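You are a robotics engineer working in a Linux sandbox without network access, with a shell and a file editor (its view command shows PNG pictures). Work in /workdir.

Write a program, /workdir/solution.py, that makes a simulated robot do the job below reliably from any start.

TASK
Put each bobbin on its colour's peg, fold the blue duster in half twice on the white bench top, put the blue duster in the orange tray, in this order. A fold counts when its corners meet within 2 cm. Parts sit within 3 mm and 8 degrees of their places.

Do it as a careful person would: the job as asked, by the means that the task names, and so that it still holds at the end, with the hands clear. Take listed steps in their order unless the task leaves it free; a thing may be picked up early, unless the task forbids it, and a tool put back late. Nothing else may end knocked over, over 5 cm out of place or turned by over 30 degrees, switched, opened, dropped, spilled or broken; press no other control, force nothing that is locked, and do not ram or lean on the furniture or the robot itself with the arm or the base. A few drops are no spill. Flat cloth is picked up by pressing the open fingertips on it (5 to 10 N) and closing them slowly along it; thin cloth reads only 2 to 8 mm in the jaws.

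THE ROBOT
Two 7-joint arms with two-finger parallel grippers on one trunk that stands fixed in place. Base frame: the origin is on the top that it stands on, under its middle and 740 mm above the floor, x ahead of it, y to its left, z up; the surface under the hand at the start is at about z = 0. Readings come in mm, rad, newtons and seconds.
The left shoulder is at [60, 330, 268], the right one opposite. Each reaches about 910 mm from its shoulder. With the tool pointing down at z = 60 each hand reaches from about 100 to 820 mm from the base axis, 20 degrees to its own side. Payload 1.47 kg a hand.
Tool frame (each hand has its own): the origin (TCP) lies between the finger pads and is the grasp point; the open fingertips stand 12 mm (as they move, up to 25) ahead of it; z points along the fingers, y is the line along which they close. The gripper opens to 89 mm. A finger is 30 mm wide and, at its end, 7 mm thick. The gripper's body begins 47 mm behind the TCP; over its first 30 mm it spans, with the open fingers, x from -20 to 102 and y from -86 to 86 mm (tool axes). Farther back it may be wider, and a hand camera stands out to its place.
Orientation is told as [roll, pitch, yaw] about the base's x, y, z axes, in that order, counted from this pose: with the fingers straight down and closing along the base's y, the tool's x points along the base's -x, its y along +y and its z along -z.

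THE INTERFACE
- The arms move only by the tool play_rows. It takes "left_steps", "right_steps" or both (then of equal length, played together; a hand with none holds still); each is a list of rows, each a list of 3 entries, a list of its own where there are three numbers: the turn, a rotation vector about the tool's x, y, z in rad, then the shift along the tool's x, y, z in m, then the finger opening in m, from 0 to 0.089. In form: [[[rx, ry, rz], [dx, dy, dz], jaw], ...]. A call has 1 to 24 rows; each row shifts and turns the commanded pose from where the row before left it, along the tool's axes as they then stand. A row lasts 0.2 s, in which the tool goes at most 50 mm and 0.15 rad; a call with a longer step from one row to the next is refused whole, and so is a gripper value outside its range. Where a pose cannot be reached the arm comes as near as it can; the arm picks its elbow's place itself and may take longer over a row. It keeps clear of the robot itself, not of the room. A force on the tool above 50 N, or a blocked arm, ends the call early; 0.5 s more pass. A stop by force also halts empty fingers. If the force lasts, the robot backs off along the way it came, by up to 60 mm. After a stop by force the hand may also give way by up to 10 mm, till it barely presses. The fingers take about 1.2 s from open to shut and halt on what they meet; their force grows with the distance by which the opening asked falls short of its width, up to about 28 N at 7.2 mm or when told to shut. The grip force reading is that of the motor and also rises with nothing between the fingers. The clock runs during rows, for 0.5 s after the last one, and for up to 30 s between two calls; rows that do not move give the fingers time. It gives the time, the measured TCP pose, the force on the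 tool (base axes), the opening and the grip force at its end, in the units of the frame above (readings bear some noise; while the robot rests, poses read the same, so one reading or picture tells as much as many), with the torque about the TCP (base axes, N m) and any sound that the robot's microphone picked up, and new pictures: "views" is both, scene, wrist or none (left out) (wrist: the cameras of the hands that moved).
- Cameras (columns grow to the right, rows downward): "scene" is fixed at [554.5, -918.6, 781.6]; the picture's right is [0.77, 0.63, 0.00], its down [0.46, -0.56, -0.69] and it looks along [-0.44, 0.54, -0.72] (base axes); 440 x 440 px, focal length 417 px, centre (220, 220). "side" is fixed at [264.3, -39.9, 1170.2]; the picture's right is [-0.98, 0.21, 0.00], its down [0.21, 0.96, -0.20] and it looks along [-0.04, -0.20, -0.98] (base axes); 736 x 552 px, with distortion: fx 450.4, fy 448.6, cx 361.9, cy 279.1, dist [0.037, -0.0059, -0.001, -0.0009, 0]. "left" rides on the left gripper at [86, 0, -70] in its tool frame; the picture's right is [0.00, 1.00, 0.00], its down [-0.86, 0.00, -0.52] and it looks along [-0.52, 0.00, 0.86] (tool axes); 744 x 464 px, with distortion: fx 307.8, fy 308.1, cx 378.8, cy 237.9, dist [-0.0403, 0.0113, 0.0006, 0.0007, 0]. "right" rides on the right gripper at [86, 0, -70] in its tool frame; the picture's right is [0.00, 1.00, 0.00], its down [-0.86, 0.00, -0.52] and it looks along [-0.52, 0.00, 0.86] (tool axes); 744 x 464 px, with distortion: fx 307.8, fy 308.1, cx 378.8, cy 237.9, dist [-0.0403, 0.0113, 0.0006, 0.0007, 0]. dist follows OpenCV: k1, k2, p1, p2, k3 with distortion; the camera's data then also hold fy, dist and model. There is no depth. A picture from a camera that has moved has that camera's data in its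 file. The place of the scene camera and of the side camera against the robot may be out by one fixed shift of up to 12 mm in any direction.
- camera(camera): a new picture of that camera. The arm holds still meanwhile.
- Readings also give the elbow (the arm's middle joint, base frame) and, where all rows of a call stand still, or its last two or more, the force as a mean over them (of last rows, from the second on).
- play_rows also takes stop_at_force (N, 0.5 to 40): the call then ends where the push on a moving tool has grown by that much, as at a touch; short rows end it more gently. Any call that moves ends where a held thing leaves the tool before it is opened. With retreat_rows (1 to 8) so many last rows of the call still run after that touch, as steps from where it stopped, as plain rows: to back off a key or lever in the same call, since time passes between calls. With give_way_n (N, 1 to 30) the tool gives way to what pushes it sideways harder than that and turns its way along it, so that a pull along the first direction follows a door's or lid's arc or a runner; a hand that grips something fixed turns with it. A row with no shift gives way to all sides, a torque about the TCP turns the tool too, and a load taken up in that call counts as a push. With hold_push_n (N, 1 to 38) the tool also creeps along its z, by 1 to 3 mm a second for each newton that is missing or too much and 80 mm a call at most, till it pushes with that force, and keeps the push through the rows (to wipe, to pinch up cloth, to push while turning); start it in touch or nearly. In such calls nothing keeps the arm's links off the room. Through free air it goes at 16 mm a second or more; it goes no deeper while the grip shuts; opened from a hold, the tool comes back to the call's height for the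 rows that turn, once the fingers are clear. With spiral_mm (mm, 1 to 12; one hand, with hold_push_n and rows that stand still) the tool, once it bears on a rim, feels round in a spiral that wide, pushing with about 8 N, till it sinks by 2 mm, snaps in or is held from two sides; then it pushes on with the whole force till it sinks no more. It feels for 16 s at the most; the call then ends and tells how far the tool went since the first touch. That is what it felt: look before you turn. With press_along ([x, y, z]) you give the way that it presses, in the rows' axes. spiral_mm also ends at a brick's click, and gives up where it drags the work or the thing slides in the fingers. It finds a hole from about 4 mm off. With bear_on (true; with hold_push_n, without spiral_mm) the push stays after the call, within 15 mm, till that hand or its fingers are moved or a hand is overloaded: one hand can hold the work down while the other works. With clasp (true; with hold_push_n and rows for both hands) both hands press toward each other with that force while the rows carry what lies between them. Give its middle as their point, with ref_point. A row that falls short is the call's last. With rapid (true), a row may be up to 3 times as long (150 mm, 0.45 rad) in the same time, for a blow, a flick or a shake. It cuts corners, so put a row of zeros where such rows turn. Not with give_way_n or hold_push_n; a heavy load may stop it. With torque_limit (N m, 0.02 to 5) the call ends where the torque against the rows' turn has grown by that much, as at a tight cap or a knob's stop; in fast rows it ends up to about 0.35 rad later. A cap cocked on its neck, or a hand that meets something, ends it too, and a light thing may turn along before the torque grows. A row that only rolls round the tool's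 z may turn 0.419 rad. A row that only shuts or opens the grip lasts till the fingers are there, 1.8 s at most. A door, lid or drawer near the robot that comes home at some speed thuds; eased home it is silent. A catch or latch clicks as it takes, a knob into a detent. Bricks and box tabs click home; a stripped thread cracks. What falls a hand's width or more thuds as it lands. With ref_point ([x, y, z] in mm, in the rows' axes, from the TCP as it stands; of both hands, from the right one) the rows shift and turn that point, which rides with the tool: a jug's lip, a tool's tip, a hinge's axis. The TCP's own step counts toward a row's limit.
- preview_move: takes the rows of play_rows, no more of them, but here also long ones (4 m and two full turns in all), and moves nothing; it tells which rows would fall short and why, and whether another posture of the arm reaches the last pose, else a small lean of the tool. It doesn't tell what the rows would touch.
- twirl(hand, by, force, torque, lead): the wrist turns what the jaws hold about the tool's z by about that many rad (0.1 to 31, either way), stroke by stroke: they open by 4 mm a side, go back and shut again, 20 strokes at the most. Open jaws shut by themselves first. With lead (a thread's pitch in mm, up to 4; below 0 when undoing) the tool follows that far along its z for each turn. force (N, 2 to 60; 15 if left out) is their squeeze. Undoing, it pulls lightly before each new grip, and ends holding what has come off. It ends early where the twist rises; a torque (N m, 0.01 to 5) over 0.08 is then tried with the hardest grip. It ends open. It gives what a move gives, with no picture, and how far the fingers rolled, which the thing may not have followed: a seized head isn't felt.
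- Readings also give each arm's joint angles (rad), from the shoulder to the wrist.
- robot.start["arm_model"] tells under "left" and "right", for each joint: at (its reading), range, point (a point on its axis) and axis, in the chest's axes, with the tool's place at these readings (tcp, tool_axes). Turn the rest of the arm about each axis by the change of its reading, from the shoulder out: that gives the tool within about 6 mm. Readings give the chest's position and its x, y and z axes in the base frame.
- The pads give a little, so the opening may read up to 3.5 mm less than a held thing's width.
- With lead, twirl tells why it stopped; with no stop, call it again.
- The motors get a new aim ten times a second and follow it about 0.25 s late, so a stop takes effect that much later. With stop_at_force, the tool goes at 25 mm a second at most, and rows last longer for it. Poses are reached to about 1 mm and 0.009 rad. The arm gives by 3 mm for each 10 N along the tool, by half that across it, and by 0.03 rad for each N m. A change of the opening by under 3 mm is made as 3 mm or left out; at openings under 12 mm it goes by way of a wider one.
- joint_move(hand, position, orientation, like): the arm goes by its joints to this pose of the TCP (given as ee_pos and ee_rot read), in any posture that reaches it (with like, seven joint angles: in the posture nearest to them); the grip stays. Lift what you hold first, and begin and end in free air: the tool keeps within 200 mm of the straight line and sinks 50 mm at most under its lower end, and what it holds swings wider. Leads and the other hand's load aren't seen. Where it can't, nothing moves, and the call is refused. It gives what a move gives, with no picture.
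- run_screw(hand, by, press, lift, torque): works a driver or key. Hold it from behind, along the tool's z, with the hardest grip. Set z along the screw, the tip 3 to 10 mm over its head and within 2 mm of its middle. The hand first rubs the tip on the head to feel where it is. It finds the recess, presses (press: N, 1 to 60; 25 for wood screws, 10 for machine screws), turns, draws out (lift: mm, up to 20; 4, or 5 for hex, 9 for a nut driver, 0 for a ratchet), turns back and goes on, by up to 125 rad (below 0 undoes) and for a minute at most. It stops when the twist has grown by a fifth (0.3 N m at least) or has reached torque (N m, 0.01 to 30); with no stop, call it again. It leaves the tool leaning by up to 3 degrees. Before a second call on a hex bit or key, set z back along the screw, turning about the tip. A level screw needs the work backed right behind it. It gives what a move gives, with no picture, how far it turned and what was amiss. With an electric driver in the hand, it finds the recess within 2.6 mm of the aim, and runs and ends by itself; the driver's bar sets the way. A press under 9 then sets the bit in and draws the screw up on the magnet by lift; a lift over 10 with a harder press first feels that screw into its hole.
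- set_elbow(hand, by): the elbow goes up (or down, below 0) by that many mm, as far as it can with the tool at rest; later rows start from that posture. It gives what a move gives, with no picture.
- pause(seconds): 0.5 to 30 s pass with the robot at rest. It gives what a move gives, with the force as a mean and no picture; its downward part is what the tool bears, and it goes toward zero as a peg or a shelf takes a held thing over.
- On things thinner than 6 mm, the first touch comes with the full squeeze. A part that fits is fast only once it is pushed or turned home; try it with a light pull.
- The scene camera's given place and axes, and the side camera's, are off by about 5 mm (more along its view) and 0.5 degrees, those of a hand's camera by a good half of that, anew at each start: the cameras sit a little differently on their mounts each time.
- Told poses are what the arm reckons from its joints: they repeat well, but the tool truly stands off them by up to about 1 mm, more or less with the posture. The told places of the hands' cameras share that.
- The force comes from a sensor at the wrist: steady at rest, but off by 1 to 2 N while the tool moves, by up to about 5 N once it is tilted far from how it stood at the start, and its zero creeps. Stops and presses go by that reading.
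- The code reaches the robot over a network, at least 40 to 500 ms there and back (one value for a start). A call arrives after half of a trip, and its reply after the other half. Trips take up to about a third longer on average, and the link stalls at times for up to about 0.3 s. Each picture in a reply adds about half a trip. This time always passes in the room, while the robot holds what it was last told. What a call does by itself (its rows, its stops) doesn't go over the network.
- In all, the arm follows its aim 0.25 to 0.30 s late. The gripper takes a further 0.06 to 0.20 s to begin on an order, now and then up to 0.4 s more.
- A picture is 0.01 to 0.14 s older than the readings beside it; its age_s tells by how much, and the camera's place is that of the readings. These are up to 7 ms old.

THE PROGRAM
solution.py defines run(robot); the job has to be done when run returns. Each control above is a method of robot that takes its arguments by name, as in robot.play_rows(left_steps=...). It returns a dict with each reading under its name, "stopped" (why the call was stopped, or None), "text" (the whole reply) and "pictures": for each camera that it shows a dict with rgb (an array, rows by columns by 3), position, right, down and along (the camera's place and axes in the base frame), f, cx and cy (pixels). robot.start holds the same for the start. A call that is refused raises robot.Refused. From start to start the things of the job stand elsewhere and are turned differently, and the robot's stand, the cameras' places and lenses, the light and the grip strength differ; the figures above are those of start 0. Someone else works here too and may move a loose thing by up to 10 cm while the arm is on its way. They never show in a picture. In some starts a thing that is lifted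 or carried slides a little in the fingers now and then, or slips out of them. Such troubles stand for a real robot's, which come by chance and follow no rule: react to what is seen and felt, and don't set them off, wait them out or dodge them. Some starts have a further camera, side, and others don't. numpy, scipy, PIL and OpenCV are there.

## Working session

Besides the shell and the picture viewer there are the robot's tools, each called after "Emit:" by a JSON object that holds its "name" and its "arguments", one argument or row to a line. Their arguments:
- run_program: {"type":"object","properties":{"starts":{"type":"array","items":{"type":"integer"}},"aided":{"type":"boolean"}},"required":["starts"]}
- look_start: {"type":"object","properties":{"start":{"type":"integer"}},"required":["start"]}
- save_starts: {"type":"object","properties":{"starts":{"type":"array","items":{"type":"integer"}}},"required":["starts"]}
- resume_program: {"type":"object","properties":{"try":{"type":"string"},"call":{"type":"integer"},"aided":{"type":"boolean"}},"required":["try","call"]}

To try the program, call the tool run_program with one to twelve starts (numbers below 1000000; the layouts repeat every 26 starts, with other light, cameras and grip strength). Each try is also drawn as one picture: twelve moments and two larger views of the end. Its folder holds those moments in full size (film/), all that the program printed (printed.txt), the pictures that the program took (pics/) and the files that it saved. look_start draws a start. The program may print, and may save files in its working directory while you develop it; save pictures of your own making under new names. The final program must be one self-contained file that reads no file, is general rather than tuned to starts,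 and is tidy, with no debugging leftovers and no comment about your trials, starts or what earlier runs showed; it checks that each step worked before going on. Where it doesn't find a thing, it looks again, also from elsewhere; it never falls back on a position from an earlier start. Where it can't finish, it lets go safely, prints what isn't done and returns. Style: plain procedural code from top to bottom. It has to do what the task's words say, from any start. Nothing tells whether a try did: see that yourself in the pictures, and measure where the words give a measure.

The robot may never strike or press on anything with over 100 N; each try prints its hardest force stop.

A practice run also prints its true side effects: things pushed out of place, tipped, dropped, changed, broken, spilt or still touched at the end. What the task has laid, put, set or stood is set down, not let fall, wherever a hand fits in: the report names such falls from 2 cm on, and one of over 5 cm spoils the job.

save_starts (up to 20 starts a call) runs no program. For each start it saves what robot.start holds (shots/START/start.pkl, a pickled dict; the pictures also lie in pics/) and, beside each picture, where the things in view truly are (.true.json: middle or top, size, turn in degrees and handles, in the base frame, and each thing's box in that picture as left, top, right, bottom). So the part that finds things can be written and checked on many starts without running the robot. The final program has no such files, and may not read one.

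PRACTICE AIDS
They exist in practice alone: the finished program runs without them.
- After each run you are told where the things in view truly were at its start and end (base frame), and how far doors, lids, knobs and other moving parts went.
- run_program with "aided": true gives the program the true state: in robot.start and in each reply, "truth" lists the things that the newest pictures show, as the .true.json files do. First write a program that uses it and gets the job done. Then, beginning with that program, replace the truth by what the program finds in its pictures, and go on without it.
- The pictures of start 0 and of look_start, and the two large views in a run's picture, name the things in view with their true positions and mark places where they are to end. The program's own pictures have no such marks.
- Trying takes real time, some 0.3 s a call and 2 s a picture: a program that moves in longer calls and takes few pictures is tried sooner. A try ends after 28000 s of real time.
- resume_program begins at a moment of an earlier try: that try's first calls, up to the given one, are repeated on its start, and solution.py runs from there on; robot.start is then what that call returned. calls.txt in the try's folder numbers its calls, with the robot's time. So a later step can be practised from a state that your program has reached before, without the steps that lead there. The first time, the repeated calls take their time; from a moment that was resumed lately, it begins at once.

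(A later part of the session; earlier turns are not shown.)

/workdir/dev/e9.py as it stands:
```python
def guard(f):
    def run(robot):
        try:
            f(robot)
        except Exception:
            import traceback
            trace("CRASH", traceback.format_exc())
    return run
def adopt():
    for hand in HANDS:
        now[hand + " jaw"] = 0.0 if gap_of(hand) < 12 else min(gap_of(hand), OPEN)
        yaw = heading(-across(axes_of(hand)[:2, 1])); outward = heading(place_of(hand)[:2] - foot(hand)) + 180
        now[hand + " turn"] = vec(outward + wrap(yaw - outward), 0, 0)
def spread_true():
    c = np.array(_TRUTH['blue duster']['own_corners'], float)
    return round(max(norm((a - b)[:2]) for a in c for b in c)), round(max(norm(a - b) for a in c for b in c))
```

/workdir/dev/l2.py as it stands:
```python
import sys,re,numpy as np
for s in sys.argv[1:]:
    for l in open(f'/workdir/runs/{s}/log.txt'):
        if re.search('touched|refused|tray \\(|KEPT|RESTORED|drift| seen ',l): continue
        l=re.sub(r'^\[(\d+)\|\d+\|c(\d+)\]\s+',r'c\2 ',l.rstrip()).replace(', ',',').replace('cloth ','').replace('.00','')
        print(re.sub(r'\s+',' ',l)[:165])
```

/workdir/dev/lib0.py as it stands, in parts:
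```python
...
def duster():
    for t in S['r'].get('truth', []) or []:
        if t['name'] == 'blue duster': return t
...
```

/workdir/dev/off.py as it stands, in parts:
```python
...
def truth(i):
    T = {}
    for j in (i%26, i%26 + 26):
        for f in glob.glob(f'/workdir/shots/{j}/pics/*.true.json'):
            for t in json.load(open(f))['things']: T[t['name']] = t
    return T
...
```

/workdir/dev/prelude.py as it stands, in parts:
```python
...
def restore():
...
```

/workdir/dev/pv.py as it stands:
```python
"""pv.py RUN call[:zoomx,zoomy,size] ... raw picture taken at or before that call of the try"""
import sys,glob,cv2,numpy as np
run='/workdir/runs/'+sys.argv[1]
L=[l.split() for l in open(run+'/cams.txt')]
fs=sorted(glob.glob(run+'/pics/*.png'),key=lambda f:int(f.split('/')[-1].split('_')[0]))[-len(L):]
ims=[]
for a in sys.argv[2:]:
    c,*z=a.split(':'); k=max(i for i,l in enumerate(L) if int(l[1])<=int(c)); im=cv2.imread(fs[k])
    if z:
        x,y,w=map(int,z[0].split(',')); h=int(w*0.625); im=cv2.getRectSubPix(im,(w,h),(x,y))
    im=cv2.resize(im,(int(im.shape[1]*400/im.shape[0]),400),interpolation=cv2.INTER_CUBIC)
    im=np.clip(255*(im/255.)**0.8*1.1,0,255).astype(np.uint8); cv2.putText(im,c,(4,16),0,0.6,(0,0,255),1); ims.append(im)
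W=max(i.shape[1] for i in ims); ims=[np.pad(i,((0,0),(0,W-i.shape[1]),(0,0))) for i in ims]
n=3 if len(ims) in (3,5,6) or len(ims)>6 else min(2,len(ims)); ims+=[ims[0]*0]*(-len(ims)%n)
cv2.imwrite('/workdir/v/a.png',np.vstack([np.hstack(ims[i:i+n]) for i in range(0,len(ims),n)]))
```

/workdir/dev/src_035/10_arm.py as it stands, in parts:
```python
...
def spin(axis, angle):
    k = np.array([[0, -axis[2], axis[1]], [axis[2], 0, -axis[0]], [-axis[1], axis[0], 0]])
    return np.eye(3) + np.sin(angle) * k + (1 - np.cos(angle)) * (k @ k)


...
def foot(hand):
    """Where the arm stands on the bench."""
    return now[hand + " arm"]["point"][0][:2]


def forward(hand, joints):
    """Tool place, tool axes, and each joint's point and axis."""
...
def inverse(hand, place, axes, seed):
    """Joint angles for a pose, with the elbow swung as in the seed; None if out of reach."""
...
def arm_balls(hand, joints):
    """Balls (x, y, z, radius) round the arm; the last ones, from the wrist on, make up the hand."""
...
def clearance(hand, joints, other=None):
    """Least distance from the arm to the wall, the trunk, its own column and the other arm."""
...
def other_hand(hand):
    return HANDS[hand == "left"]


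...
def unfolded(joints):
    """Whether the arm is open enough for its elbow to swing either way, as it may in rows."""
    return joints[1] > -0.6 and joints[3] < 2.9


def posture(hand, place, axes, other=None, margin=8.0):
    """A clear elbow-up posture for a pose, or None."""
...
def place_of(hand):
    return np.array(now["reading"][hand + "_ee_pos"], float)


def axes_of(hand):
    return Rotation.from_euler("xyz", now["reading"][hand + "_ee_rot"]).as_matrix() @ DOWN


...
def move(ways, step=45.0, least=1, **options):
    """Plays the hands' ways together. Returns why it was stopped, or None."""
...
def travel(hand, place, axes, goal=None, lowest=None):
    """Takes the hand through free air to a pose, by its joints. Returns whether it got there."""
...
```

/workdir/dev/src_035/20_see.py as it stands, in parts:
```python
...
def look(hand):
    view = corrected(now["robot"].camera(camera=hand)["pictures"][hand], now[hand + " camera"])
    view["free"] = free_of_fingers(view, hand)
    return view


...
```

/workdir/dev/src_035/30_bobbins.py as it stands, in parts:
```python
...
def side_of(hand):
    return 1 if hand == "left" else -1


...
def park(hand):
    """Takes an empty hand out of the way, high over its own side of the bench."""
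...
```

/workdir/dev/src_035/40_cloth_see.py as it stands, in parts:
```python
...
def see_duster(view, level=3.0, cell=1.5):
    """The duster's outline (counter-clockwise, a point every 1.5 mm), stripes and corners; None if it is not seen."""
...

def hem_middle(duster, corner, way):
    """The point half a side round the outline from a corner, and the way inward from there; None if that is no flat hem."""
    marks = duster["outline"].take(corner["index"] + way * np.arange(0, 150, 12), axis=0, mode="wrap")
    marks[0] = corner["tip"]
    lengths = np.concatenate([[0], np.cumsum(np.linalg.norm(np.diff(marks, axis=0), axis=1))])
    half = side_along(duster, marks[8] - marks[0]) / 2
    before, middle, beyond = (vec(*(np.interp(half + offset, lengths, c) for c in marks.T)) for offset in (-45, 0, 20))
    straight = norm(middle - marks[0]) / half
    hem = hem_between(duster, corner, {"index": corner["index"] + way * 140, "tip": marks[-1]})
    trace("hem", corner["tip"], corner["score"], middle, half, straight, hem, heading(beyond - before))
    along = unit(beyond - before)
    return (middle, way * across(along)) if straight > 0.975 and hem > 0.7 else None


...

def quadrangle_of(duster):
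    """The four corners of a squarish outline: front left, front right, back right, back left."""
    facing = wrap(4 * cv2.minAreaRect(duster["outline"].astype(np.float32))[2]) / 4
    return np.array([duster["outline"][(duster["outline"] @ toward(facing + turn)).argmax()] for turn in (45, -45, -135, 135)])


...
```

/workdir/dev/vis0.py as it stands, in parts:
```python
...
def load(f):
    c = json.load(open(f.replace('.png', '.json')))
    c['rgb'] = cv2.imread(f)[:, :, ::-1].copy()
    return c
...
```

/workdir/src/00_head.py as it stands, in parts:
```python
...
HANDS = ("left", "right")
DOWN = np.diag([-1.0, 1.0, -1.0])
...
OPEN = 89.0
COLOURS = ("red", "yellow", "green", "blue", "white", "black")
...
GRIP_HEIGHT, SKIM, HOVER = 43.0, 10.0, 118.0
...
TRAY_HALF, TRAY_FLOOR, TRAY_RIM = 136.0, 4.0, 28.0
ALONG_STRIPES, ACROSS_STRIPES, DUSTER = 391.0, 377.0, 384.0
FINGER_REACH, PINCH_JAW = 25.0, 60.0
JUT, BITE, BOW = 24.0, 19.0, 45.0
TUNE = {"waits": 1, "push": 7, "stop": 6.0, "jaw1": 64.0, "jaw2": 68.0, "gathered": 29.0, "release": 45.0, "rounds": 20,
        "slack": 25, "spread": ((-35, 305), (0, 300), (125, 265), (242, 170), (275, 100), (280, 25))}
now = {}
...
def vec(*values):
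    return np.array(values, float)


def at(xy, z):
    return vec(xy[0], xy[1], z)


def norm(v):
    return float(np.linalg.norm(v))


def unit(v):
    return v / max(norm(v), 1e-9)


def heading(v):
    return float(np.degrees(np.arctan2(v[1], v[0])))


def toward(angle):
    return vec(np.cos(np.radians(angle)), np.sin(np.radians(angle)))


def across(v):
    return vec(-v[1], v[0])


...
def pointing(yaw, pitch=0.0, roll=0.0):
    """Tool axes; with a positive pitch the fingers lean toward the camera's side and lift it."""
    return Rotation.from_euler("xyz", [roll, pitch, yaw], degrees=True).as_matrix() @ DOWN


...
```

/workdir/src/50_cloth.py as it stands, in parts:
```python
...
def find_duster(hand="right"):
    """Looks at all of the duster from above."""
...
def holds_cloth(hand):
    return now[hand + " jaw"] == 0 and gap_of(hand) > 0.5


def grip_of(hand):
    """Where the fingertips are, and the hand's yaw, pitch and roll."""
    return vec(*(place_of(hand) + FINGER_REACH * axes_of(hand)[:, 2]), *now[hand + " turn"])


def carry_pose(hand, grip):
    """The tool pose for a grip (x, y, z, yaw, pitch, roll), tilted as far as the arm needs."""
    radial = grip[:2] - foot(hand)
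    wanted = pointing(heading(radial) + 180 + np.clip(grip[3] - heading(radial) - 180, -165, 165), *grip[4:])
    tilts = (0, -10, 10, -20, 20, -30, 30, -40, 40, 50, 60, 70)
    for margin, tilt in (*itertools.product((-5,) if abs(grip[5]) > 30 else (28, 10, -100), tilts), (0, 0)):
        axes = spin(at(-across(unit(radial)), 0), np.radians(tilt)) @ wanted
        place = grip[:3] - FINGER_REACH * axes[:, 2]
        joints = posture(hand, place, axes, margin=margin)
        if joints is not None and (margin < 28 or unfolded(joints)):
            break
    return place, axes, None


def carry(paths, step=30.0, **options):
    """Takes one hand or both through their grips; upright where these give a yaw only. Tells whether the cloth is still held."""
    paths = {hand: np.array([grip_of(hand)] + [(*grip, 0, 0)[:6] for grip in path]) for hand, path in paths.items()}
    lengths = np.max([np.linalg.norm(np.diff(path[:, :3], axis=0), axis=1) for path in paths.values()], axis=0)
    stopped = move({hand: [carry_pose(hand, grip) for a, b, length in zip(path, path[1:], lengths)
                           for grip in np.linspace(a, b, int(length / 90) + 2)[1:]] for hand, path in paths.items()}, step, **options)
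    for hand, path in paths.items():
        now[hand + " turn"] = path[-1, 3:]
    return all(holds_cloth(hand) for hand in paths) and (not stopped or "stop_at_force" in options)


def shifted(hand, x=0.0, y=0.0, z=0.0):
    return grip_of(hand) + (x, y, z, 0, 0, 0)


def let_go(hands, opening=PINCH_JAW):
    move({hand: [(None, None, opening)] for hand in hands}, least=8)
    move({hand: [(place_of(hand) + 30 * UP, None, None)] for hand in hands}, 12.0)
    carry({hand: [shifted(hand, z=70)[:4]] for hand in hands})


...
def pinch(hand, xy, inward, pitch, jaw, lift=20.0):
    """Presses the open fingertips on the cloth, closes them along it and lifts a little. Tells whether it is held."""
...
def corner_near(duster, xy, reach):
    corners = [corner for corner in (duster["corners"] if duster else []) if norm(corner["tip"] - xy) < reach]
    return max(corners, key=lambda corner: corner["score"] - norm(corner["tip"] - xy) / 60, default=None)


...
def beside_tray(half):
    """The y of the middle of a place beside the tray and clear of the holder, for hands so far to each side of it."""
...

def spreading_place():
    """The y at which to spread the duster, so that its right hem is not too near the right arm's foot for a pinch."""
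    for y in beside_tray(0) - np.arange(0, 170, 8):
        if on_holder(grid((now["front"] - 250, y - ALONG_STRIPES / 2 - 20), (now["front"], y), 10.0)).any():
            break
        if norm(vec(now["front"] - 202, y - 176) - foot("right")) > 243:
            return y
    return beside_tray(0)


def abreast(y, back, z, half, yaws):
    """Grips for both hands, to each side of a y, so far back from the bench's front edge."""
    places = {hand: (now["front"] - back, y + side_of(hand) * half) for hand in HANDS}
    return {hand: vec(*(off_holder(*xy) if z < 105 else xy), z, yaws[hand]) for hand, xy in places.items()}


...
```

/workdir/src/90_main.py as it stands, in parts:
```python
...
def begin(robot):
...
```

```bash
cd /workdir && python3 - <<'EOF'
import re
p='src/50_cloth.py'; s=open(p).read()
a=s.index('def grip_of'); b=s.index('def let_go(')
s=s[:a]+'''def grip_of(hand):
    """Where the fingertips are; then the hand's yaw, how far it bows aside, and how far its fingers are swung to the front."""
    return vec(*(place_of(hand) + FINGER_REACH * axes_of(hand)[:, 2]), *now[hand + " turn"])


def carry_pose(hand, grip):
    """The tool pose for a grip, tilted as far as the arm needs."""
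    radial = grip[:2] - foot(hand)
    yaw = heading(radial) + 180 + np.clip(grip[3] - heading(radial) - 180, -165, 165)
    wanted = spin(vec(0, -1, 0), np.radians(grip[5])) @ pointing(yaw, 0, grip[4])
    tilts = (0, -10, 10, -20, 20, -30, 30, -40, 40, 50, 60, 70)
    for margin, tilt in (*itertools.product((-5,) if grip[4] and grip[2] < 70 else (28, 10, -100), tilts), (0, 0)):
        axes = spin(at(-across(unit(radial)), 0), np.radians(tilt)) @ wanted
        place = grip[:3] - FINGER_REACH * axes[:, 2]
        joints = posture(hand, place, axes, margin=margin)
        if joints is not None and (margin < 28 or unfolded(joints)):
            break
    return place, axes, None


def carry(paths, step=30.0, **options):
    """Takes one hand or both through their grips; upright where these give a yaw only. Tells whether the cloth is still held."""
    paths = {hand: np.array([grip_of(hand)] + [(*grip, 0, 0)[:6] for grip in path]) for hand, path in paths.items()}
    lengths = np.max([np.linalg.norm(np.diff(path[:, :3], axis=0), axis=1) for path in paths.values()], axis=0)
    stopped = move({hand: [carry_pose(hand, grip) for a, b, length in zip(path, path[1:], lengths)
                           for grip in np.linspace(a, b, int(length / 90) + 2)[1:]] for hand, path in paths.items()}, step, **options)
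    for hand, path in paths.items():
        now[hand + " turn"] = path[-1, 3:]
    return all(holds_cloth(hand) for hand in paths) and (not stopped or "stop_at_force" in options)


def shifted(hand, x=0.0, y=0.0, z=0.0):
    return grip_of(hand) + (x, y, z, 0, 0, 0)


'''+s[b:]
a=s.index('def spreading_place'); b=s.index('def abreast')
s=s[:a]+s[b:]
s=s.replace('spreading_place()','beside_tray(0)')
open(p,'w').write(s)
p='src/40_cloth_see.py'; s=open(p).read()
a=s.index('def hem_middle('); b=s.index('def quadrangle_of')
s=s[:a]+s[b:]
open(p,'w').write(s)
EOF
cat > src/60_fold.py <<'EOF'


# ---------------------------------------------------------------- folding

def ends_seen(tips, reach):
    """The corner that each hand's camera sees near its tip; None if one is missing."""
    corners = {hand: corner_near(see_duster(look(hand)), tip, reach) for hand, tip in tips.items()}
    trace("ends", now["edge"], {hand: corner and (corner["tip"], corner["score"], corner["why"]) for hand, corner in corners.items()})
    cloth_log("ends")
    return {hand: corner["tip"] for hand, corner in corners.items()} if all(corners.values()) else None


def pressing(hand, tip, z):
    """The pose of the nearly shut fingers over the cloth just behind a front corner."""
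    return at(tip - (42, 20 * side_of(hand)), z + FINGER_REACH), pointing(180 + 90 * side_of(hand)), 12.0


def bring_to_edge(tips):
    """Presses on the front corners and draws them on till they jut out over the edge. Gives their y, or None."""
    move({hand: [(None, None, 12.0)] for hand in HANDS})
    if not all(travel(hand, *pressing(hand, tip, 90)[:2]) for hand, tip in tips.items()):
        return None
    tips = ends_seen(tips, 40)
    for _ in range(2):
        if not tips:
            break
        move({hand: [pressing(hand, tip, 26)] for hand, tip in tips.items()}, 20.0)
        move({hand: [pressing(hand, tip, -3)] for hand, tip in tips.items()}, 5.0, stop_at_force=2)
        move({hand: [(None, None, None)] for hand in tips}, least=3, hold_push_n=3)
        tips = {hand: vec(now["edge"] + JUT, tip[1]) for hand, tip in tips.items()}
        move({hand: [pressing(hand, tip, grip_of(hand)[2])] for hand, tip in tips.items()}, 6.0, hold_push_n=3)
        move({hand: [pressing(hand, tip, z) for z in (26, 90)] for hand, tip in tips.items()}, 20.0)
        tips = ends_seen(tips, 40)
        if tips and all(tip[0] > now["edge"] + JUT / 2 for tip in tips.values()):
            return {hand: tip[1] for hand, tip in tips.items()}
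    return None


def on_lower_finger(point, axes, jaw):
    """The tool's pose and opening that put the end of the lower finger's pad at a point."""
    reach = FINGER_REACH - 13 * (jaw / OPEN) ** 2.6
    return point - reach * axes[:, 2] + jaw / 2 * np.sign(axes[2, 1]) * axes[:, 1], axes, jaw


def scooping_way(hand, side, y):
    """How a hand brings a finger up under the corner that juts out at a y, on the duster's left (1) or right (-1); or None."""
    x, y = now["edge"] + JUT - BITE, y - side * ASIDE
    for slant in (15, 25, 35, 45):
        yaw, bow = 180 + 90 * side + slant * side_of(hand), -side * BOW
        axes, face = pointing(yaw, 0, bow), now["edge"] + 4 + 15 * np.sin(np.radians(slant))
        way = [on_lower_finger(vec(*point), axes, jaw) for *point, jaw in (
            (face + 32, y, 40, 76), (face + 32, y, -32, 76), (face, y, -32, 76), (face, y, 7, 76),
            (x, y, 7, 76), (x, y, 7, 50), (x, y, 7, 25), (x, y, 7, 0))]
        if posture(hand, way[1][0] + (12, 0, 0), axes) is not None:
            now[hand + " turn"] = vec(yaw, bow, 0)
            return way
    return None


def scoop(corners):
    """Takes jutting corners (side, y) by their faces. Tells whether all are held."""
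    ways = {hand: scooping_way(hand, *corner) for hand, corner in corners.items()}
    move({hand: [(None, None, 76.0)] for hand in ways})
    if not all(way and travel(hand, *way[0][:2], lowest=60) for hand, way in ways.items()):
        return False
    if move({hand: way[1:5] for hand, way in ways.items()}, stop_at_force=6):
        return False
    cloth_log("under")
    move({hand: way[5:] + way[-1:] for hand, way in ways.items()}, least=3)
    cloth_log("scooped")
    return all(holds_cloth(hand) for hand in ways)


def scoop_front(tips):
    """Takes both front corners by their faces and lifts them. Tells whether they are held."""
    places = bring_to_edge(tips)
    if not places or not scoop({hand: (side_of(hand), y) for hand, y in places.items()}):
        return False
    return carry({hand: [shifted(hand, -15, 0, 110) + (0, 0, 0, 0, 0, BOW)] for hand in HANDS}, 20.0)


def slip_out():
    """Lifts the upper fingers, and draws the lower ones out from under what they hold."""
    for out in (0, 36):
        ways = {}
        for hand in HANDS:
            axes = axes_of(hand)
            end = place_of(hand) - on_lower_finger(np.zeros(3), axes, now[hand + " jaw"])[0]
            ways[hand] = [on_lower_finger(end - at(out * unit(axes[:2, 2]), 0), axes, 30.0)]
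        move(ways, least=5)
    carry({hand: [shifted(hand, z=100)] for hand in HANDS})
    cloth_log("left")


def carry_hem(stations, y, half, step):
    """Takes the held hem through stations: how far behind the edge it is, its height and the fingers' swing."""
    return carry({hand: [(now["edge"] - back, y + side_of(hand) * half, z, *grip_of(hand)[3:5], swing) for back, z, swing in stations]
                  for hand in HANDS}, step)


def fold_over(length, y, half, swing, bites):
    """Draws the hanging duster in over the edge, and lays the held corners on the free ones.

    A hand's bite is how far behind its corner it holds, and how far in from it.
    """
    hang = length - BITE
    if not carry_hem([(-70, hang + 40, swing)], y, half, 25.0):
        return False
    for _ in range(TUNE["waits"]):
        now["robot"].pause(seconds=2.0)
        cloth_log("hangs")
    path = ((-70, hang - 130), (120, 230), (235, 225), (215, 165))
    if not carry_hem([(back, z, swing) for back, z in path], y, half, 20.0):
        return False
    cloth_log("drawn")
    if not carry_hem([(165, 160, swing), (105, 115, swing)], y, half, 14.0):
        return False
    now["duster y"] = y
    tips = ends_seen({hand: vec(now["edge"] - 10, y + side_of(hand) * (half + bites[hand][1])) for hand in HANDS}, 70)
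    if not tips:
        return False
    carry({hand: [(*(tips[hand] - (back + short, aside * side_of(hand))), z, *grip_of(hand)[3:5], share * swing)
                  for short, z, share in ((35, 60, 0.4), (8, 22, 0), (0, 10, 0))] for hand, (back, aside) in bites.items()}, 10.0)
    cloth_log("placed")
    slip_out()
    return True


def front_corners(duster):
    """The tips of the two front corners, for the left and the right hand, if they are sharp and a whole side apart; else None."""
    corners = [corner for corner in duster["corners"] if corner["score"] > 0.3 and corner["tip"][0] > duster["middle"][0]]
    for left, right in itertools.permutations(corners, 2):
        span = left["tip"] - right["tip"]
        if DUSTER - 70 < span[1] and norm(span) < DUSTER + 25:
            return {"left": left["tip"], "right": right["tip"]}
    return None


def fold_first(duster, tips):
    width = side_along(duster, tips["left"] - tips["right"])
    y = min(beside_tray(0), -200)
    return scoop_front(tips) and fold_over(2 * DUSTER - width, y, width / 2 - ASIDE - 2, BOW, dict.fromkeys(HANDS, (BITE, ASIDE)))


def take_left_end(duster):
    """The right hand takes the two left corners, and the left hand the end of the fold behind them. Gives their distance, or None."""
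    front_left, front_right, _, back_left = quadrangle_of(duster)
    places = bring_to_edge({"left": front_left, "right": front_right})
    end = back_left + (now["edge"] + JUT - front_left[0], 0)
    now["left turn"] = vec(270, 0, 0)
    if not places or not travel("left", at(end + (15, -15), HOVER), pointing(270)):
        return None
    end = ends_seen({"left": end}, 45)
    if not end or not scoop({"right": (1, places["left"])}) or not carry({"right": [shifted("right", -END_JAW / 2, 0, 15)]}, 8.0):
        return None
    held = pinch("left", end["left"] + (END_JAW / 2 - 3, -ASIDE), vec(1, 0), 0, END_JAW, 15.0)
    return now["edge"] + JUT - BITE - (end["left"][0] + END_JAW - 3) if held else None


def fold_second(duster):
    length = side_along(duster, vec(0, 1))
    span = take_left_end(duster)
    if not span:
        return False
    y = min(now["tray"][1] - TRAY_HALF - 140, 20)
    start, goal = (grip_of("left") + grip_of("right"))[:2] / 2, vec(now["edge"] - 30, y)
    paths = {hand: [] for hand in HANDS}
    for share, z in ((0.0, 70), (0.25, 150), (0.5, 220), (0.75, 280), (1.0, 330)):
        for hand in HANDS:
            xy = start + share * (goal - start) + side_of(hand) * span / 2 * toward(180 - 90 * share)
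            paths[hand].append((*xy, z, grip_of(hand)[3] - 90 * share, 30 * share if hand == "left" else -BOW, 25 * share))
    if not carry(paths, 22.0):
        return False
    cloth_log("turned")
    return fold_over(length, y, span / 2, 25.0, {"left": (ASIDE, END_JAW - 3), "right": (ASIDE, BITE)})


def lay_in_tray(duster):
    """Takes the folded duster by its front corners, sets its back down at the tray's back and lays it forward."""
    front_left, front_right, back_right, back_left = quadrangle_of(duster)
    depth = (front_left + front_right - back_left - back_right)[0] / 2 - BITE
    if not scoop_front({"left": front_left, "right": front_right}):
        return False
    half = (grip_of("left") - grip_of("right"))[1] / 2
    back = now["edge"] - (now["tray"][0] - TRAY_HALF + 30)
    if not carry_hem([(60, depth + 70, BOW)], now["duster y"], half, 25.0):
        return False
    if not carry_hem([(back - 70, depth + 70, BOW), (back - 10, depth + 60, BOW)], now["tray"][1], half, 20.0):
        return False
    now["duster y"] = now["tray"][1]
    now["robot"].pause(seconds=1.0)
    cloth_log("over tray")
    arc = [(back - (depth - 5) * np.cos(angle), TRAY_FLOOR + 10 + (depth - 15) * np.sin(angle), 20 + 25 * np.sin(angle))
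           for angle in np.radians((85, 65, 45, 25, 10, 0))]
    held = carry_hem(arc, now["tray"][1], half, 12.0)
    cloth_log("in tray")
    slip_out()
    return held
EOF
sed -i 's/^JUT, BITE, BOW = .*/JUT, BITE, ASIDE, BOW, END_JAW = 24.0, 19.0, 17.0, 45.0, 30.0/' src/00_head.py
cat > dev/mock.py <<'EOF'
exec(open('/workdir/dev/off.py').read())
np.set_printoptions(precision=0)
worst={}; notes=[]
def cloth_log(tag,duster=None,scene=False):
    low=[f'{k[0]} {v[0]:.0f} {v[1]}' for k,v in worst.items() if v[0]<LIM]; worst.clear()
    if low or notes: print('   ',tag,*low,*notes[:2]); notes.clear()
def keep(t): pass
def trace(*a): pass
st=pickle.load(open('/workdir/shots/0/start.pkl','rb'))
class Robot:
    class Refused(Exception): pass
    def __init__(s):
        s.start=st; s.j={h:np.array(st[h+'_joint angles']) for h in HANDS}; s.jaw={h:89. for h in HANDS}
        s.pose={h:forward(h,s.j[h])[:2] for h in HANDS}; s.t=0
    def read(s,stop=None):
        r={'stopped':stop,'text':'','clock':s.t}
        for h in HANDS:
            r.update({h+'_ee_pos':s.pose[h][0],h+'_ee_rot':Rotation.from_matrix(s.pose[h][1]@DOWN).as_euler('xyz'),h+'_joint angles':s.j[h],h+'_finger_gap':max(s.jaw[h],3.0),h+'_contact_force':[0,0,0]})
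        return r
    def pause(s,seconds): s.t+=seconds; return s.read()
    def preview_move(s,**k): return s.read()
    def joint_move(s,hand,position,orientation,like):
        s.j[hand]=np.array(like); s.pose[hand]=forward(hand,s.j[hand])[:2]; s.t+=2; return s.read()
    def play_rows(s,**k):
        s.t+=0.7
        for i in range(len(k.get('left_steps') or k['right_steps'])):
            s.t+=0.2; stop=None
            for h in HANDS:
                if h+'_steps' not in k: continue
                r,d,jaw=k[h+'_steps'][i]; p,R=s.pose[h]
                assert norm(d)<=0.05 and norm(r)<=0.15 and 0<=jaw<=0.089,(r,d,jaw)
                s.pose[h]=(p+R@d*1000,R@Rotation.from_rotvec(r).as_matrix()); s.jaw[h]=jaw*1000
                j=inverse(h,*s.pose[h],s.j[h])
                if j is None: notes.append(f'UNREACH {h} {s.pose[h][0]} {s.j[h].round(2).tolist()}')
                else: s.j[h]=j
                c=clearance(h,s.j[h],arm_balls(other_hand(h),s.j[other_hand(h)]))
                if c<worst.get(h,(999,))[0]: worst[h]=(c,s.pose[h][0].round().astype(int).tolist())
                if 'stop_at_force' in k and s.pose[h][0][2]<29 and s.pose[h][1][2,2]<-0.9: stop='touch'
            if stop: return s.read(stop)
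        return s.read()
def ends_seen(tips,reach): cloth_log('ends'); return tips
def side_along(d,v): return 385.
def quadrangle_of(d): return d
rect=lambda x0,x1,y0,y1:np.array([(x1,y1),(x1,y0),(x0,y0),(x0,y1)],float)
LIM=12
for layout in map(int,sys.argv[1:]):
    T=truth(layout); FRONT=round(T['cloth tray']['top'][0]+190,-1); TY=T['cloth tray']['top'][1]; h=T['bobbin holder']
    robot=Robot(); begin(robot); now['reading']=robot.read()
    now.update(front=FRONT+2,edge=FRONT+10,holder=vec(*h['centre'][:2],h['yaw']),tray=vec(FRONT-190,TY,0),colours=list(COLOURS))
    def ready():
        park('left'); view=travel('right',vec(FRONT-70,np.clip(now['duster y'],-800,150),350),pointing(180)); worst.clear()
    y=now['duster y']=beside_tray(0); print('layout',layout,FRONT,TY,'y',y); ready(); t=robot.t
    print('  fold1',fold_first(None,{'left':vec(FRONT-40,y+192),'right':vec(FRONT-40,y-192)}),round(robot.t-t),now['left turn'],now['right turn']); y=now['duster y']; ready(); t=robot.t
    print('  fold2',fold_second(rect(FRONT-200,FRONT-10,y-192,y+192)),round(robot.t-t),now['left turn'],now['right turn']); y=now['duster y']; ready(); t=robot.t
    print('  tray',lay_in_tray(rect(FRONT-200,FRONT-10,y-95,y+95)),round(robot.t-t),now['left turn'],now['right turn'])
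EOF
time python3 dev/mock.py 0 6 4 15 24
```

```text
layout 0 450.0 125.0 y -261.5
  fold1 True 53 [295. -45.   0.] [75. 45.  0.]
    under r 4 [485, -83, 6]
    drawn l -45 [231, -66, 200] r -62 [242, -235, 187] UNREACH right [ 308. -239.  238.] [-0.4, -1.25, 0.0, 3.11, 1.04, 1.26, -0.64] UNREACH right [ 303. -239.  235.] [-0.4, -1.25, 0.0, 3.11, 1.04, 1.26, -0.64]
    ends r -47 [255, -235, 185]
    placed UNREACH left [352. -66. 128.] [0.78, 0.11, 0.0, 2.28, -2.29, -0.13, 2.99] UNREACH left [358. -66. 121.] [0.78, 0.11, 0.0, 2.28, -2.29, -0.13, 2.99]
    left UNREACH left [433. -77.  37.] [0.55, 0.75, 0.0, 1.66, -2.31, -0.62, 3.02] UNREACH left [433. -80.  38.] [0.55, 0.75, 0.0, 1.66, -2.31, -0.62, 3.02]
  fold2 True 66 [180.  30.   0.] [165. -45.   0.]
  tray False 1 [180.  30.   0.] [165. -45.   0.]
layout 6 500.0 175.0 y -211.5
    ends UNREACH left [433. -44. 138.] [0.49, 0.65, 0.0, 1.74, -2.33, -0.65, 3.0]
  fold1 True 55 [305. -45.   0.] [75. 45.  0.]
    drawn r -119 [279, -186, 242] UNREACH right [ 352. -188.  234.] [0.11, -1.0, 0.0, 3.09, 1.39, 0.74, -0.79] UNREACH right [ 346. -189.  231.] [0.11, -1.0, 0.0, 3.09, 1.39, 0.74, -0.79]
    ends r -40 [305, -184, 186]
  fold2 True 70 [180.  30.   0.] [165. -45.   0.]
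  tray False 1 [180.  30.   0.] [165. -45.   0.]
layout 4 500.0 275.0 y -111.5
  fold1 True 52 [285. -45.   0.] [75. 45.  0.]
  fold2 True 63 [180.  30.   0.] [165. -45.   0.]
  tray False 1 [180.  30.   0.] [165. -45.   0.]
layout 15 500.0 375.0 y -11.5
  fold1 True 52 [285. -45.   0.] [75. 45.  0.]
    drawn r 11 [269, -61, 248]
  fold2 True 64 [180.  30.   0.] [165. -45.   0.]
  tray False 1 [180.  30.   0.] [165. -45.   0.]
layout 24 500.0 475.0 y 135.5
  fold1 True 56 [285. -45.   0.] [75. 45.  0.]
    drawn r 11 [269, -61, 248]
  fold2 True 64 [180.  30.   0.] [165. -45.   0.]
  tray False 1 [180.  30.   0.] [165. -45.   0.]
real	0m4.515s
user	0m4.562s
sys	0m0.072s
```

```bash
cd /workdir && python3 - <<'EOF'
p='src/60_fold.py'; s=open(p).read()
s=s.replace('''    if not all(travel(hand, *pressing(hand, tip, 90)[:2]) for hand, tip in tips.items()):''','''    if not all(travel(hand, *pressing(hand, tips[hand], 90)[:2]) for hand in HANDS[::-1]):''')
a=s.index('def carry_hem'); b=s.index('def front_corners')
s=s[:a]+'''def carry_hem(stations, y, half, step):
    """Takes the held hem through stations: how far behind the edge it is, and how high."""
    return carry({hand: [(now["edge"] - back, y + side_of(hand) * half, z, *grip_of(hand)[3:]) for back, z in stations]
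                  for hand in HANDS}, step)


def fold_over(length, y, half, bites, bows):
    """Draws the hanging duster in over the edge, and lays the held corners on the free ones.

    A hand's bite is how far behind its corner it holds, and how far in from it.
    """
    hang = length - BITE
    if not carry_hem([(-45, hang + 30)], y, half, 25.0):
        return False
    for _ in range(TUNE["waits"]):
        now["robot"].pause(seconds=2.0)
        cloth_log("hangs")
    if not carry_hem([(-55, hang - 120), (120, 230), (230, 225), (210, 165)], y, half, 20.0):
        return False
    cloth_log("drawn")
    if not carry_hem([(165, 160), (105, 115)], y, half, 14.0):
        return False
    now["duster y"] = y
    tips = ends_seen({hand: vec(now["edge"] - 10, y + side_of(hand) * (half + bites[hand][1])) for hand in HANDS}, 70)
    if not tips:
        return False
    paths = {}
    for hand, (back, aside) in bites.items():
        aloft, laid = grip_of(hand)[3:], vec(grip_of(hand)[3], bows[hand], 0)
        paths[hand] = [(*(tips[hand] - (back + short, aside * side_of(hand))), z, *(laid + share * (aloft - laid)))
                       for short, z, share in ((35, 60, 0.4), (8, 22, 0), (0, 10, 0))]
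    carry(paths, 10.0)
    cloth_log("placed")
    slip_out()
    return True


'''+s[b:]
s=s.replace('''    return scoop_front(tips) and fold_over(2 * DUSTER - width, y, width / 2 - ASIDE - 2, BOW, dict.fromkeys(HANDS, (BITE, ASIDE)))''',
'''    bites, bows = dict.fromkeys(HANDS, (BITE, ASIDE)), {"left": -BOW, "right": BOW}
    return scoop_front(tips) and fold_over(2 * DUSTER - width, y, width / 2 - ASIDE - 2, bites, bows)''')
s=s.replace('''30 * share if hand == "left" else -BOW, 25 * share))''','''grip_of(hand)[4] * (1 - share), 15 * share))''')
s=s.replace('''25.0, {"left": (ASIDE, END_JAW - 3), "right": (ASIDE, BITE)})''','''{"left": (ASIDE, END_JAW - 3), "right": (ASIDE, BITE)}, {"left": 20, "right": -BOW})''')
a=s.index('    if not carry_hem([(60, depth + 70'); b=s.index('    cloth_log("in tray")')
s=s[:a]+'''    if not carry_hem([(60, depth + 70)], now["duster y"], half, 25.0):
        return False
    y = now["duster y"] = now["tray"][1]
    if not carry_hem([(back - 70, depth + 70), (back - 10, depth + 60)], y, half, 20.0):
        return False
    now["robot"].pause(seconds=1.0)
    cloth_log("over tray")
    held = carry({hand: [(now["edge"] - back + (depth - 5) * cosine, y + side_of(hand) * half, TRAY_FLOOR + 10 + (depth - 15) * sine,
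                          *grip_of(hand)[3:5], 20 + 25 * sine) for cosine, sine in map(toward, (85, 65, 45, 25, 10, 0))] for hand in HANDS}, 12.0)
'''+s[b:]
open(p,'w').write(s)
p='dev/mock.py'; s=open(p).read()
s=s.replace("                else: s.j[h]=j\n","                else: s.j[h]=j\n                if j is not None and j[5]<0.25 and not any('WRIST '+h in n for n in notes): notes.append(f'WRIST {h} {s.pose[h][0]} {s.j[h].round(2).tolist()}')\n")
open(p,'w').write(s)
EOF
time python3 dev/mock.py 0 6 4 15 24
```

```text
layout 0 450.0 125.0 y -261.5
  fold1 True 52 [295. -45.   0.] [75. 45.  0.]
    under r 4 [485, -83, 6]
    turned l 11 [424, -79, 354] r 12 [424, -223, 354]
    hangs r 12 [442, -223, 371]
    drawn l 5 [244, -79, 189] r 9 [255, -217, 189]
    ends l 2 [255, -79, 188] r 9 [335, -220, 155]
    placed l 10 [354, -78, 132]
  fold2 True 62 [180.  20.   0.] [165. -45.   0.]
  tray True 48 [285. -45.  20.] [75. 45. 20.]
layout 6 500.0 175.0 y -211.5
  fold1 True 54 [305. -45.   0.] [75. 45.  0.]
    turned l 11 [474, -29, 354] r 12 [474, -173, 354]
    hangs r 12 [492, -173, 371]
    drawn l 1 [279, -29, 234] r 3 [281, -168, 249]
    ends l -1 [305, -29, 188] r 4 [311, -169, 188]
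  fold2 True 64 [180.  20.   0.] [165. -45.   0.]
  tray True 46 [295. -45.  20.] [75. 45. 20.]
layout 4 500.0 275.0 y -111.5
  fold1 True 50 [285. -45.   0.] [75. 45.  0.]
    turned r 12 [474, -73, 354]
    hangs r 12 [492, -73, 371]
    drawn l 2 [279, 71, 234] r 2 [276, -70, 250]
    ends l 12 [305, 71, 188]
    placed WRIST right [426. -80. 103.] [0.62, -0.03, 0.0, 2.61, 0.45, 0.21, 0.44]
  fold2 True 62 [180.  20.   0.] [165. -45.   0.]
  tray True 46 [285. -45.  20.] [75. 45. 20.]
layout 15 500.0 375.0 y -11.5
  fold1 True 51 [285. -45.   0.] [75. 45.  0.]
    turned r 12 [474, -52, 354]
    hangs r 12 [492, -52, 371]
    drawn l 2 [276, 89, 250] r -0 [274, -52, 249]
    ends l 12 [305, 92, 188]
    placed WRIST right [426. -59. 103.] [0.66, 0.01, 0.0, 2.58, 0.4, 0.21, 0.53]
  fold2 True 62 [180.  20.   0.] [165. -45.   0.]
  tray True 47 [285. -45.  20.] [75. 45. 20.]
layout 24 500.0 475.0 y 135.5
  fold1 True 56 [285. -45.   0.] [75. 45.  0.]
    turned r 12 [474, -52, 354]
    hangs r 12 [492, -52, 371]
    drawn l 2 [276, 89, 250] r -0 [274, -52, 249]
    ends l 12 [305, 92, 188]
    placed WRIST right [426. -59. 103.] [0.66, 0.01, 0.0, 2.58, 0.4, 0.21, 0.53]
  fold2 True 62 [180.  20.   0.] [165. -45.   0.]
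  tray True 48 [285. -45.  20.] [75. 45. 20.]
real	0m5.474s
user	0m5.607s
sys	0m0.048s
```

```bash
cd /workdir && python3 - <<'EOF'
p='src/60_fold.py'; s=open(p).read()
s=s.replace('''grip_of(hand)[4] * (1 - share), 15 * share))''','''grip_of(hand)[4] * (1 - share) + side_of(hand) * 10 * share, 15 * share))''')
s=s.replace('{"left": 20, "right": -BOW}','{"left": 20, "right": -35}').replace("TRAY_HALF - 140, 20)","TRAY_HALF - 140, -50)")
open(p,'w').write(s)
EOF
python3 dev/mock.py 0 6 4 24 | grep -v True
cat > dev/y1.py <<'EOF'
@guard
def run(robot):
    begin(robot); restore(); adopt(); TUNE["waits"] = 2
    duster = find_duster(); tips = front_corners(duster); trace("tips", tips)
    ok = fold_first(duster, tips); trace("fold", ok)
    if not ok: return
    duster = find_duster(); keep("half"); trace("quad", quadrangle_of(duster).round().tolist())
    ok = fold_second(duster); trace("fold2", ok)
    if not ok: return
    duster = find_duster(); keep("quarter"); trace("quad", quadrangle_of(duster).round().tolist(), spread_true())
    trace("tray", lay_in_tray(duster))
    duster = find_duster(); trace("quad", quadrangle_of(duster).round().tolist(), spread_true())
EOF
python3 build.py dev/e9.py dev/y1.py runs/017_start6/state_folds0_0.pkl
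```

```text
layout 0 450.0 125.0 y -261.5
    under r 4 [485, -83, 6]
layout 6 500.0 175.0 y -211.5
layout 4 500.0 275.0 y -111.5
    placed WRIST right [ 415. -128.  117.] [0.53, -0.18, 0.0, 2.74, 0.39, 0.24, 0.4]
layout 24 500.0 475.0 y 135.5
    placed WRIST right [ 415. -128.  117.] [0.53, -0.18, 0.0, 2.74, 0.39, 0.24, 0.4]
runs/017_start6/state_folds0_0.pkl call [('240', '396.6', 'joint_move'), ('241', '396.7', 'camera')]
1825 lines
```

Emit:
{"name": "resume_program", "arguments": {
  "try": "017_start6",
  "call": 241,
  "aided": true
}}

```text
start 6: the program ran to its end; ended at 559 s after 97 calls; force stops 0; side effects: wiping cloth is still touched; picture: runs/037_start6/film.png
truly, at the start (base frame, mm): bobbin holder middle [65.0, -575.0, 24.0], turned -81.0 degrees; red wire bobbin middle [318.0, -352.0, 23.0], turned 164.0 degrees; white wire bobbin middle [199.0, -453.0, 23.0], turned 115.0 degrees; green wire bobbin middle [412.0, -632.0, 23.0], turned 101.0 degrees; blue wire bobbin middle [197.0, -535.0, 23.0], turned -91.0 degrees; black wire bobbin middle [240.0, -322.0, 23.0], turned -150.0 degrees; yellow wire bobbin middle [413.0, -450.0, 23.0], turned 79.0 degrees; blue duster middle [370.0, -168.0, 22.0], its own corners [[358.0, -209.0, 1.0], [272.0, -123.0, 1.0], [432.0, -167.0, 1.0], [373.0, -247.0, 14.0]], 21% lying open; white bench top top [160.0, -210.0, 0.0], turned 90.0 degrees; cloth tray top [310.0, 175.0, 4.0], turned 90.0 degrees; orange tray middle [310.0, 175.0, 14.0], turned 90.0 degrees
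truly, at the end (base frame, mm): bobbin holder middle [65.0, -575.0, 24.0], turned -80.0 degrees; red wire bobbin middle [20.0, -514.0, 33.0], turned 66.0 degrees; white wire bobbin middle [32.0, -581.0, 33.0], turned 56.0 degrees; green wire bobbin middle [43.0, -647.0, 33.0], turned 54.0 degrees; blue wire bobbin middle [87.0, -502.0, 33.0], turned -115.0 degrees; black wire bobbin middle [99.0, -570.0, 33.0], turned 113.0 degrees; yellow wire bobbin middle [110.0, -637.0, 33.0], turned 20.0 degrees; blue duster middle [434.0, -202.0, 3.0], its own corners [[517.0, -15.0, 34.0], [532.0, -388.0, -2.0], [523.0, -393.0, -15.0], [518.0, -12.0, 32.0]], 50% lying open; white bench top top [160.0, -210.0, 0.0], turned 90.0 degrees; cloth tray top [310.0, 175.0, 4.0], turned 90.0 degrees; orange tray middle [310.0, 175.0, 14.0], turned 90.0 degrees
```

```bash
cd /workdir; python3 dev/l2.py 037_start6
```

```text
c15 survey ((468,-65,1),(461,-456,1),(226,-446,3),(224,-66,3)) 0.78 top 19 l=[379,446,375]/59.6
c15 tips {left: [465.5 -68. ],right: [ 461.6 -455.5]}
c21 ends 509.91 {left: ([467. -63.5],1,(90,0.56,1.40)),right: ([ 460.6 -456.5],0.97,(91.07,2.46,2.41))}
c22 ends ((468,-65,1),(461,-456,1),(226,-446,3),(224,-66,3)) 0.78 top 19 l=[423,-88,90]/12.3 r=[420,-436,90]/11.7
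c29 ends 509.91 {left: ([524.8 -62.2],0.82,(87.60,6.91,0.34)),right: ([ 528.1 -457.2],0.96,(86.13,1.94,2.51))}
c30 ends ((530,-66,-12),(530,-455,-10),(297,-449,3),(288,-69,3)) 0.77 top 19 l=[492,-83,89]/12.3 r=[492,-436,90]/11.7
c36 under ((523,-68,22),(525,-450,22),(297,-449,3),(288,-69,3)) 0.77 top 22
c38 scooped ((526,-69,25),(528,-451,21),(298,-449,3),(288,-69,3)) 0.76 top 25 l=[515,-80,10]/2.0 r=[515,-440,7]/2.0
c42 hangs ((551,-20,407),(553,-394,407),(547,-402,17),(530,-20,19)) 0.13 top 407 l=[555,-32,388]/2.0 r=[554,-383,388]/2.0
c44 hangs ((551,-20,407),(553,-394,407),(545,-402,17),(528,-21,19)) 0.13 top 407 l=[555,-32,388]/2.0 r=[554,-383,388]/2.0
c47 drawn ((298,-23,186),(302,-395,183),(496,-394,1),(488,-14,1)) 0.57 top 186 l=[299,-30,165]/2.0 r=[301,-385,165]/2.0
c50 ends 509.91 {left: ([492.5 -17.6],0.20,(114.76,12.38,3.04)),right: ([ 497.4 -385.7],0.11,(104.25,7.13,5.76))}
c51 ends ((403,-21,136),(403,-395,133),(496,-394,1),(488,-14,1)) 0.50 top 136 l=[405,-31,116]/2.0 r=[405,-384,114]/2.0
c53 placed ((484,-24,26),(491,-379,25),(497,-393,1),(493,-12,1)) 0.50 top 26 l=[472,-35,10]/2.0 r=[479,-369,11]/2.0
c57 left ((494,-15,11),(498,-386,6),(498,-393,1),(494,-11,1)) 0.50 top 17 l=[492,-21,120]/29.9 r=[503,-375,121]/29.9
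c57 fold True
c62 survey ((494,-15,11),(498,-386,6),(498,-393,1),(494,-11,1)) 0.50 top 17 l=[380,446,375]/29.9
c62 quad ((489,-12),(498,-392),(308,-404),(300,-9))
c67 ends 510.33 {left: ([494.4 -11.4],0.68,(102.28,6.14,2.66)),right: ([ 498.5 -390.3],0.89,(96.82,3.41,2.38))}
c68 ends ((494,-15,11),(498,-386,6),(498,-393,1),(494,-11,1)) 0.50 top 17 l=[447,-32,90]/12.1 r=[457,-372,90]/11.7
c75 ends 510.33 {left: ([533.7 -16.8],0.14,(114.61,15.90,1.08)),right: ([ 532.2 -388.4],0.40,(107.78,10.22,1.46))}
c76 ends ((534,-15,2),(532,-387,-2),(523,-392,-15),(523,-13,-17)) 0.50 top 15 l=[492,-32,89]/12.1 r=[492,-370,89]/11.7
c78 ends 510.33 {left: ([335. -1.6],0.97,(88.11,2.40,1.66))}
c79 ends ((534,-15,2),(532,-387,-2),(523,-392,-15),(523,-13,-17)) 0.50 top 15 l=[360,-23,93]/12.1 r=[492,-370,89]/11.7
c84 under ((525,-14,24),(532,-387,-2),(523,-392,-15),(532,-16,12)) 0.50 top 26 l=[360,-23,93]/12.1
c86 scooped ((532,-16,19),(532,-388,-2),(523,-393,-14),(533,-12,17)) 0.50 top 25 l=[360,-23,93]/12.1 r=[516,-34,8]/2.9
c94 pinched left ((517,-16,34),(532,-388,-2),(523,-393,-15),(518,-12,32)) 0.50 top 40 l=[348,-19,14]/0.0 r=[501,-34,23]/2.9
c97 fold2 False
```

```bash
cd /workdir && grep touched runs/037_start6/log.txt; python3 dev/pv.py 037_start6 48 49 61 77 94:230,170,120 86:230,170,120
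```

```text
[540|362|c90] touched left [348.5 -19.5  27.8] [1. 0.] 0
```

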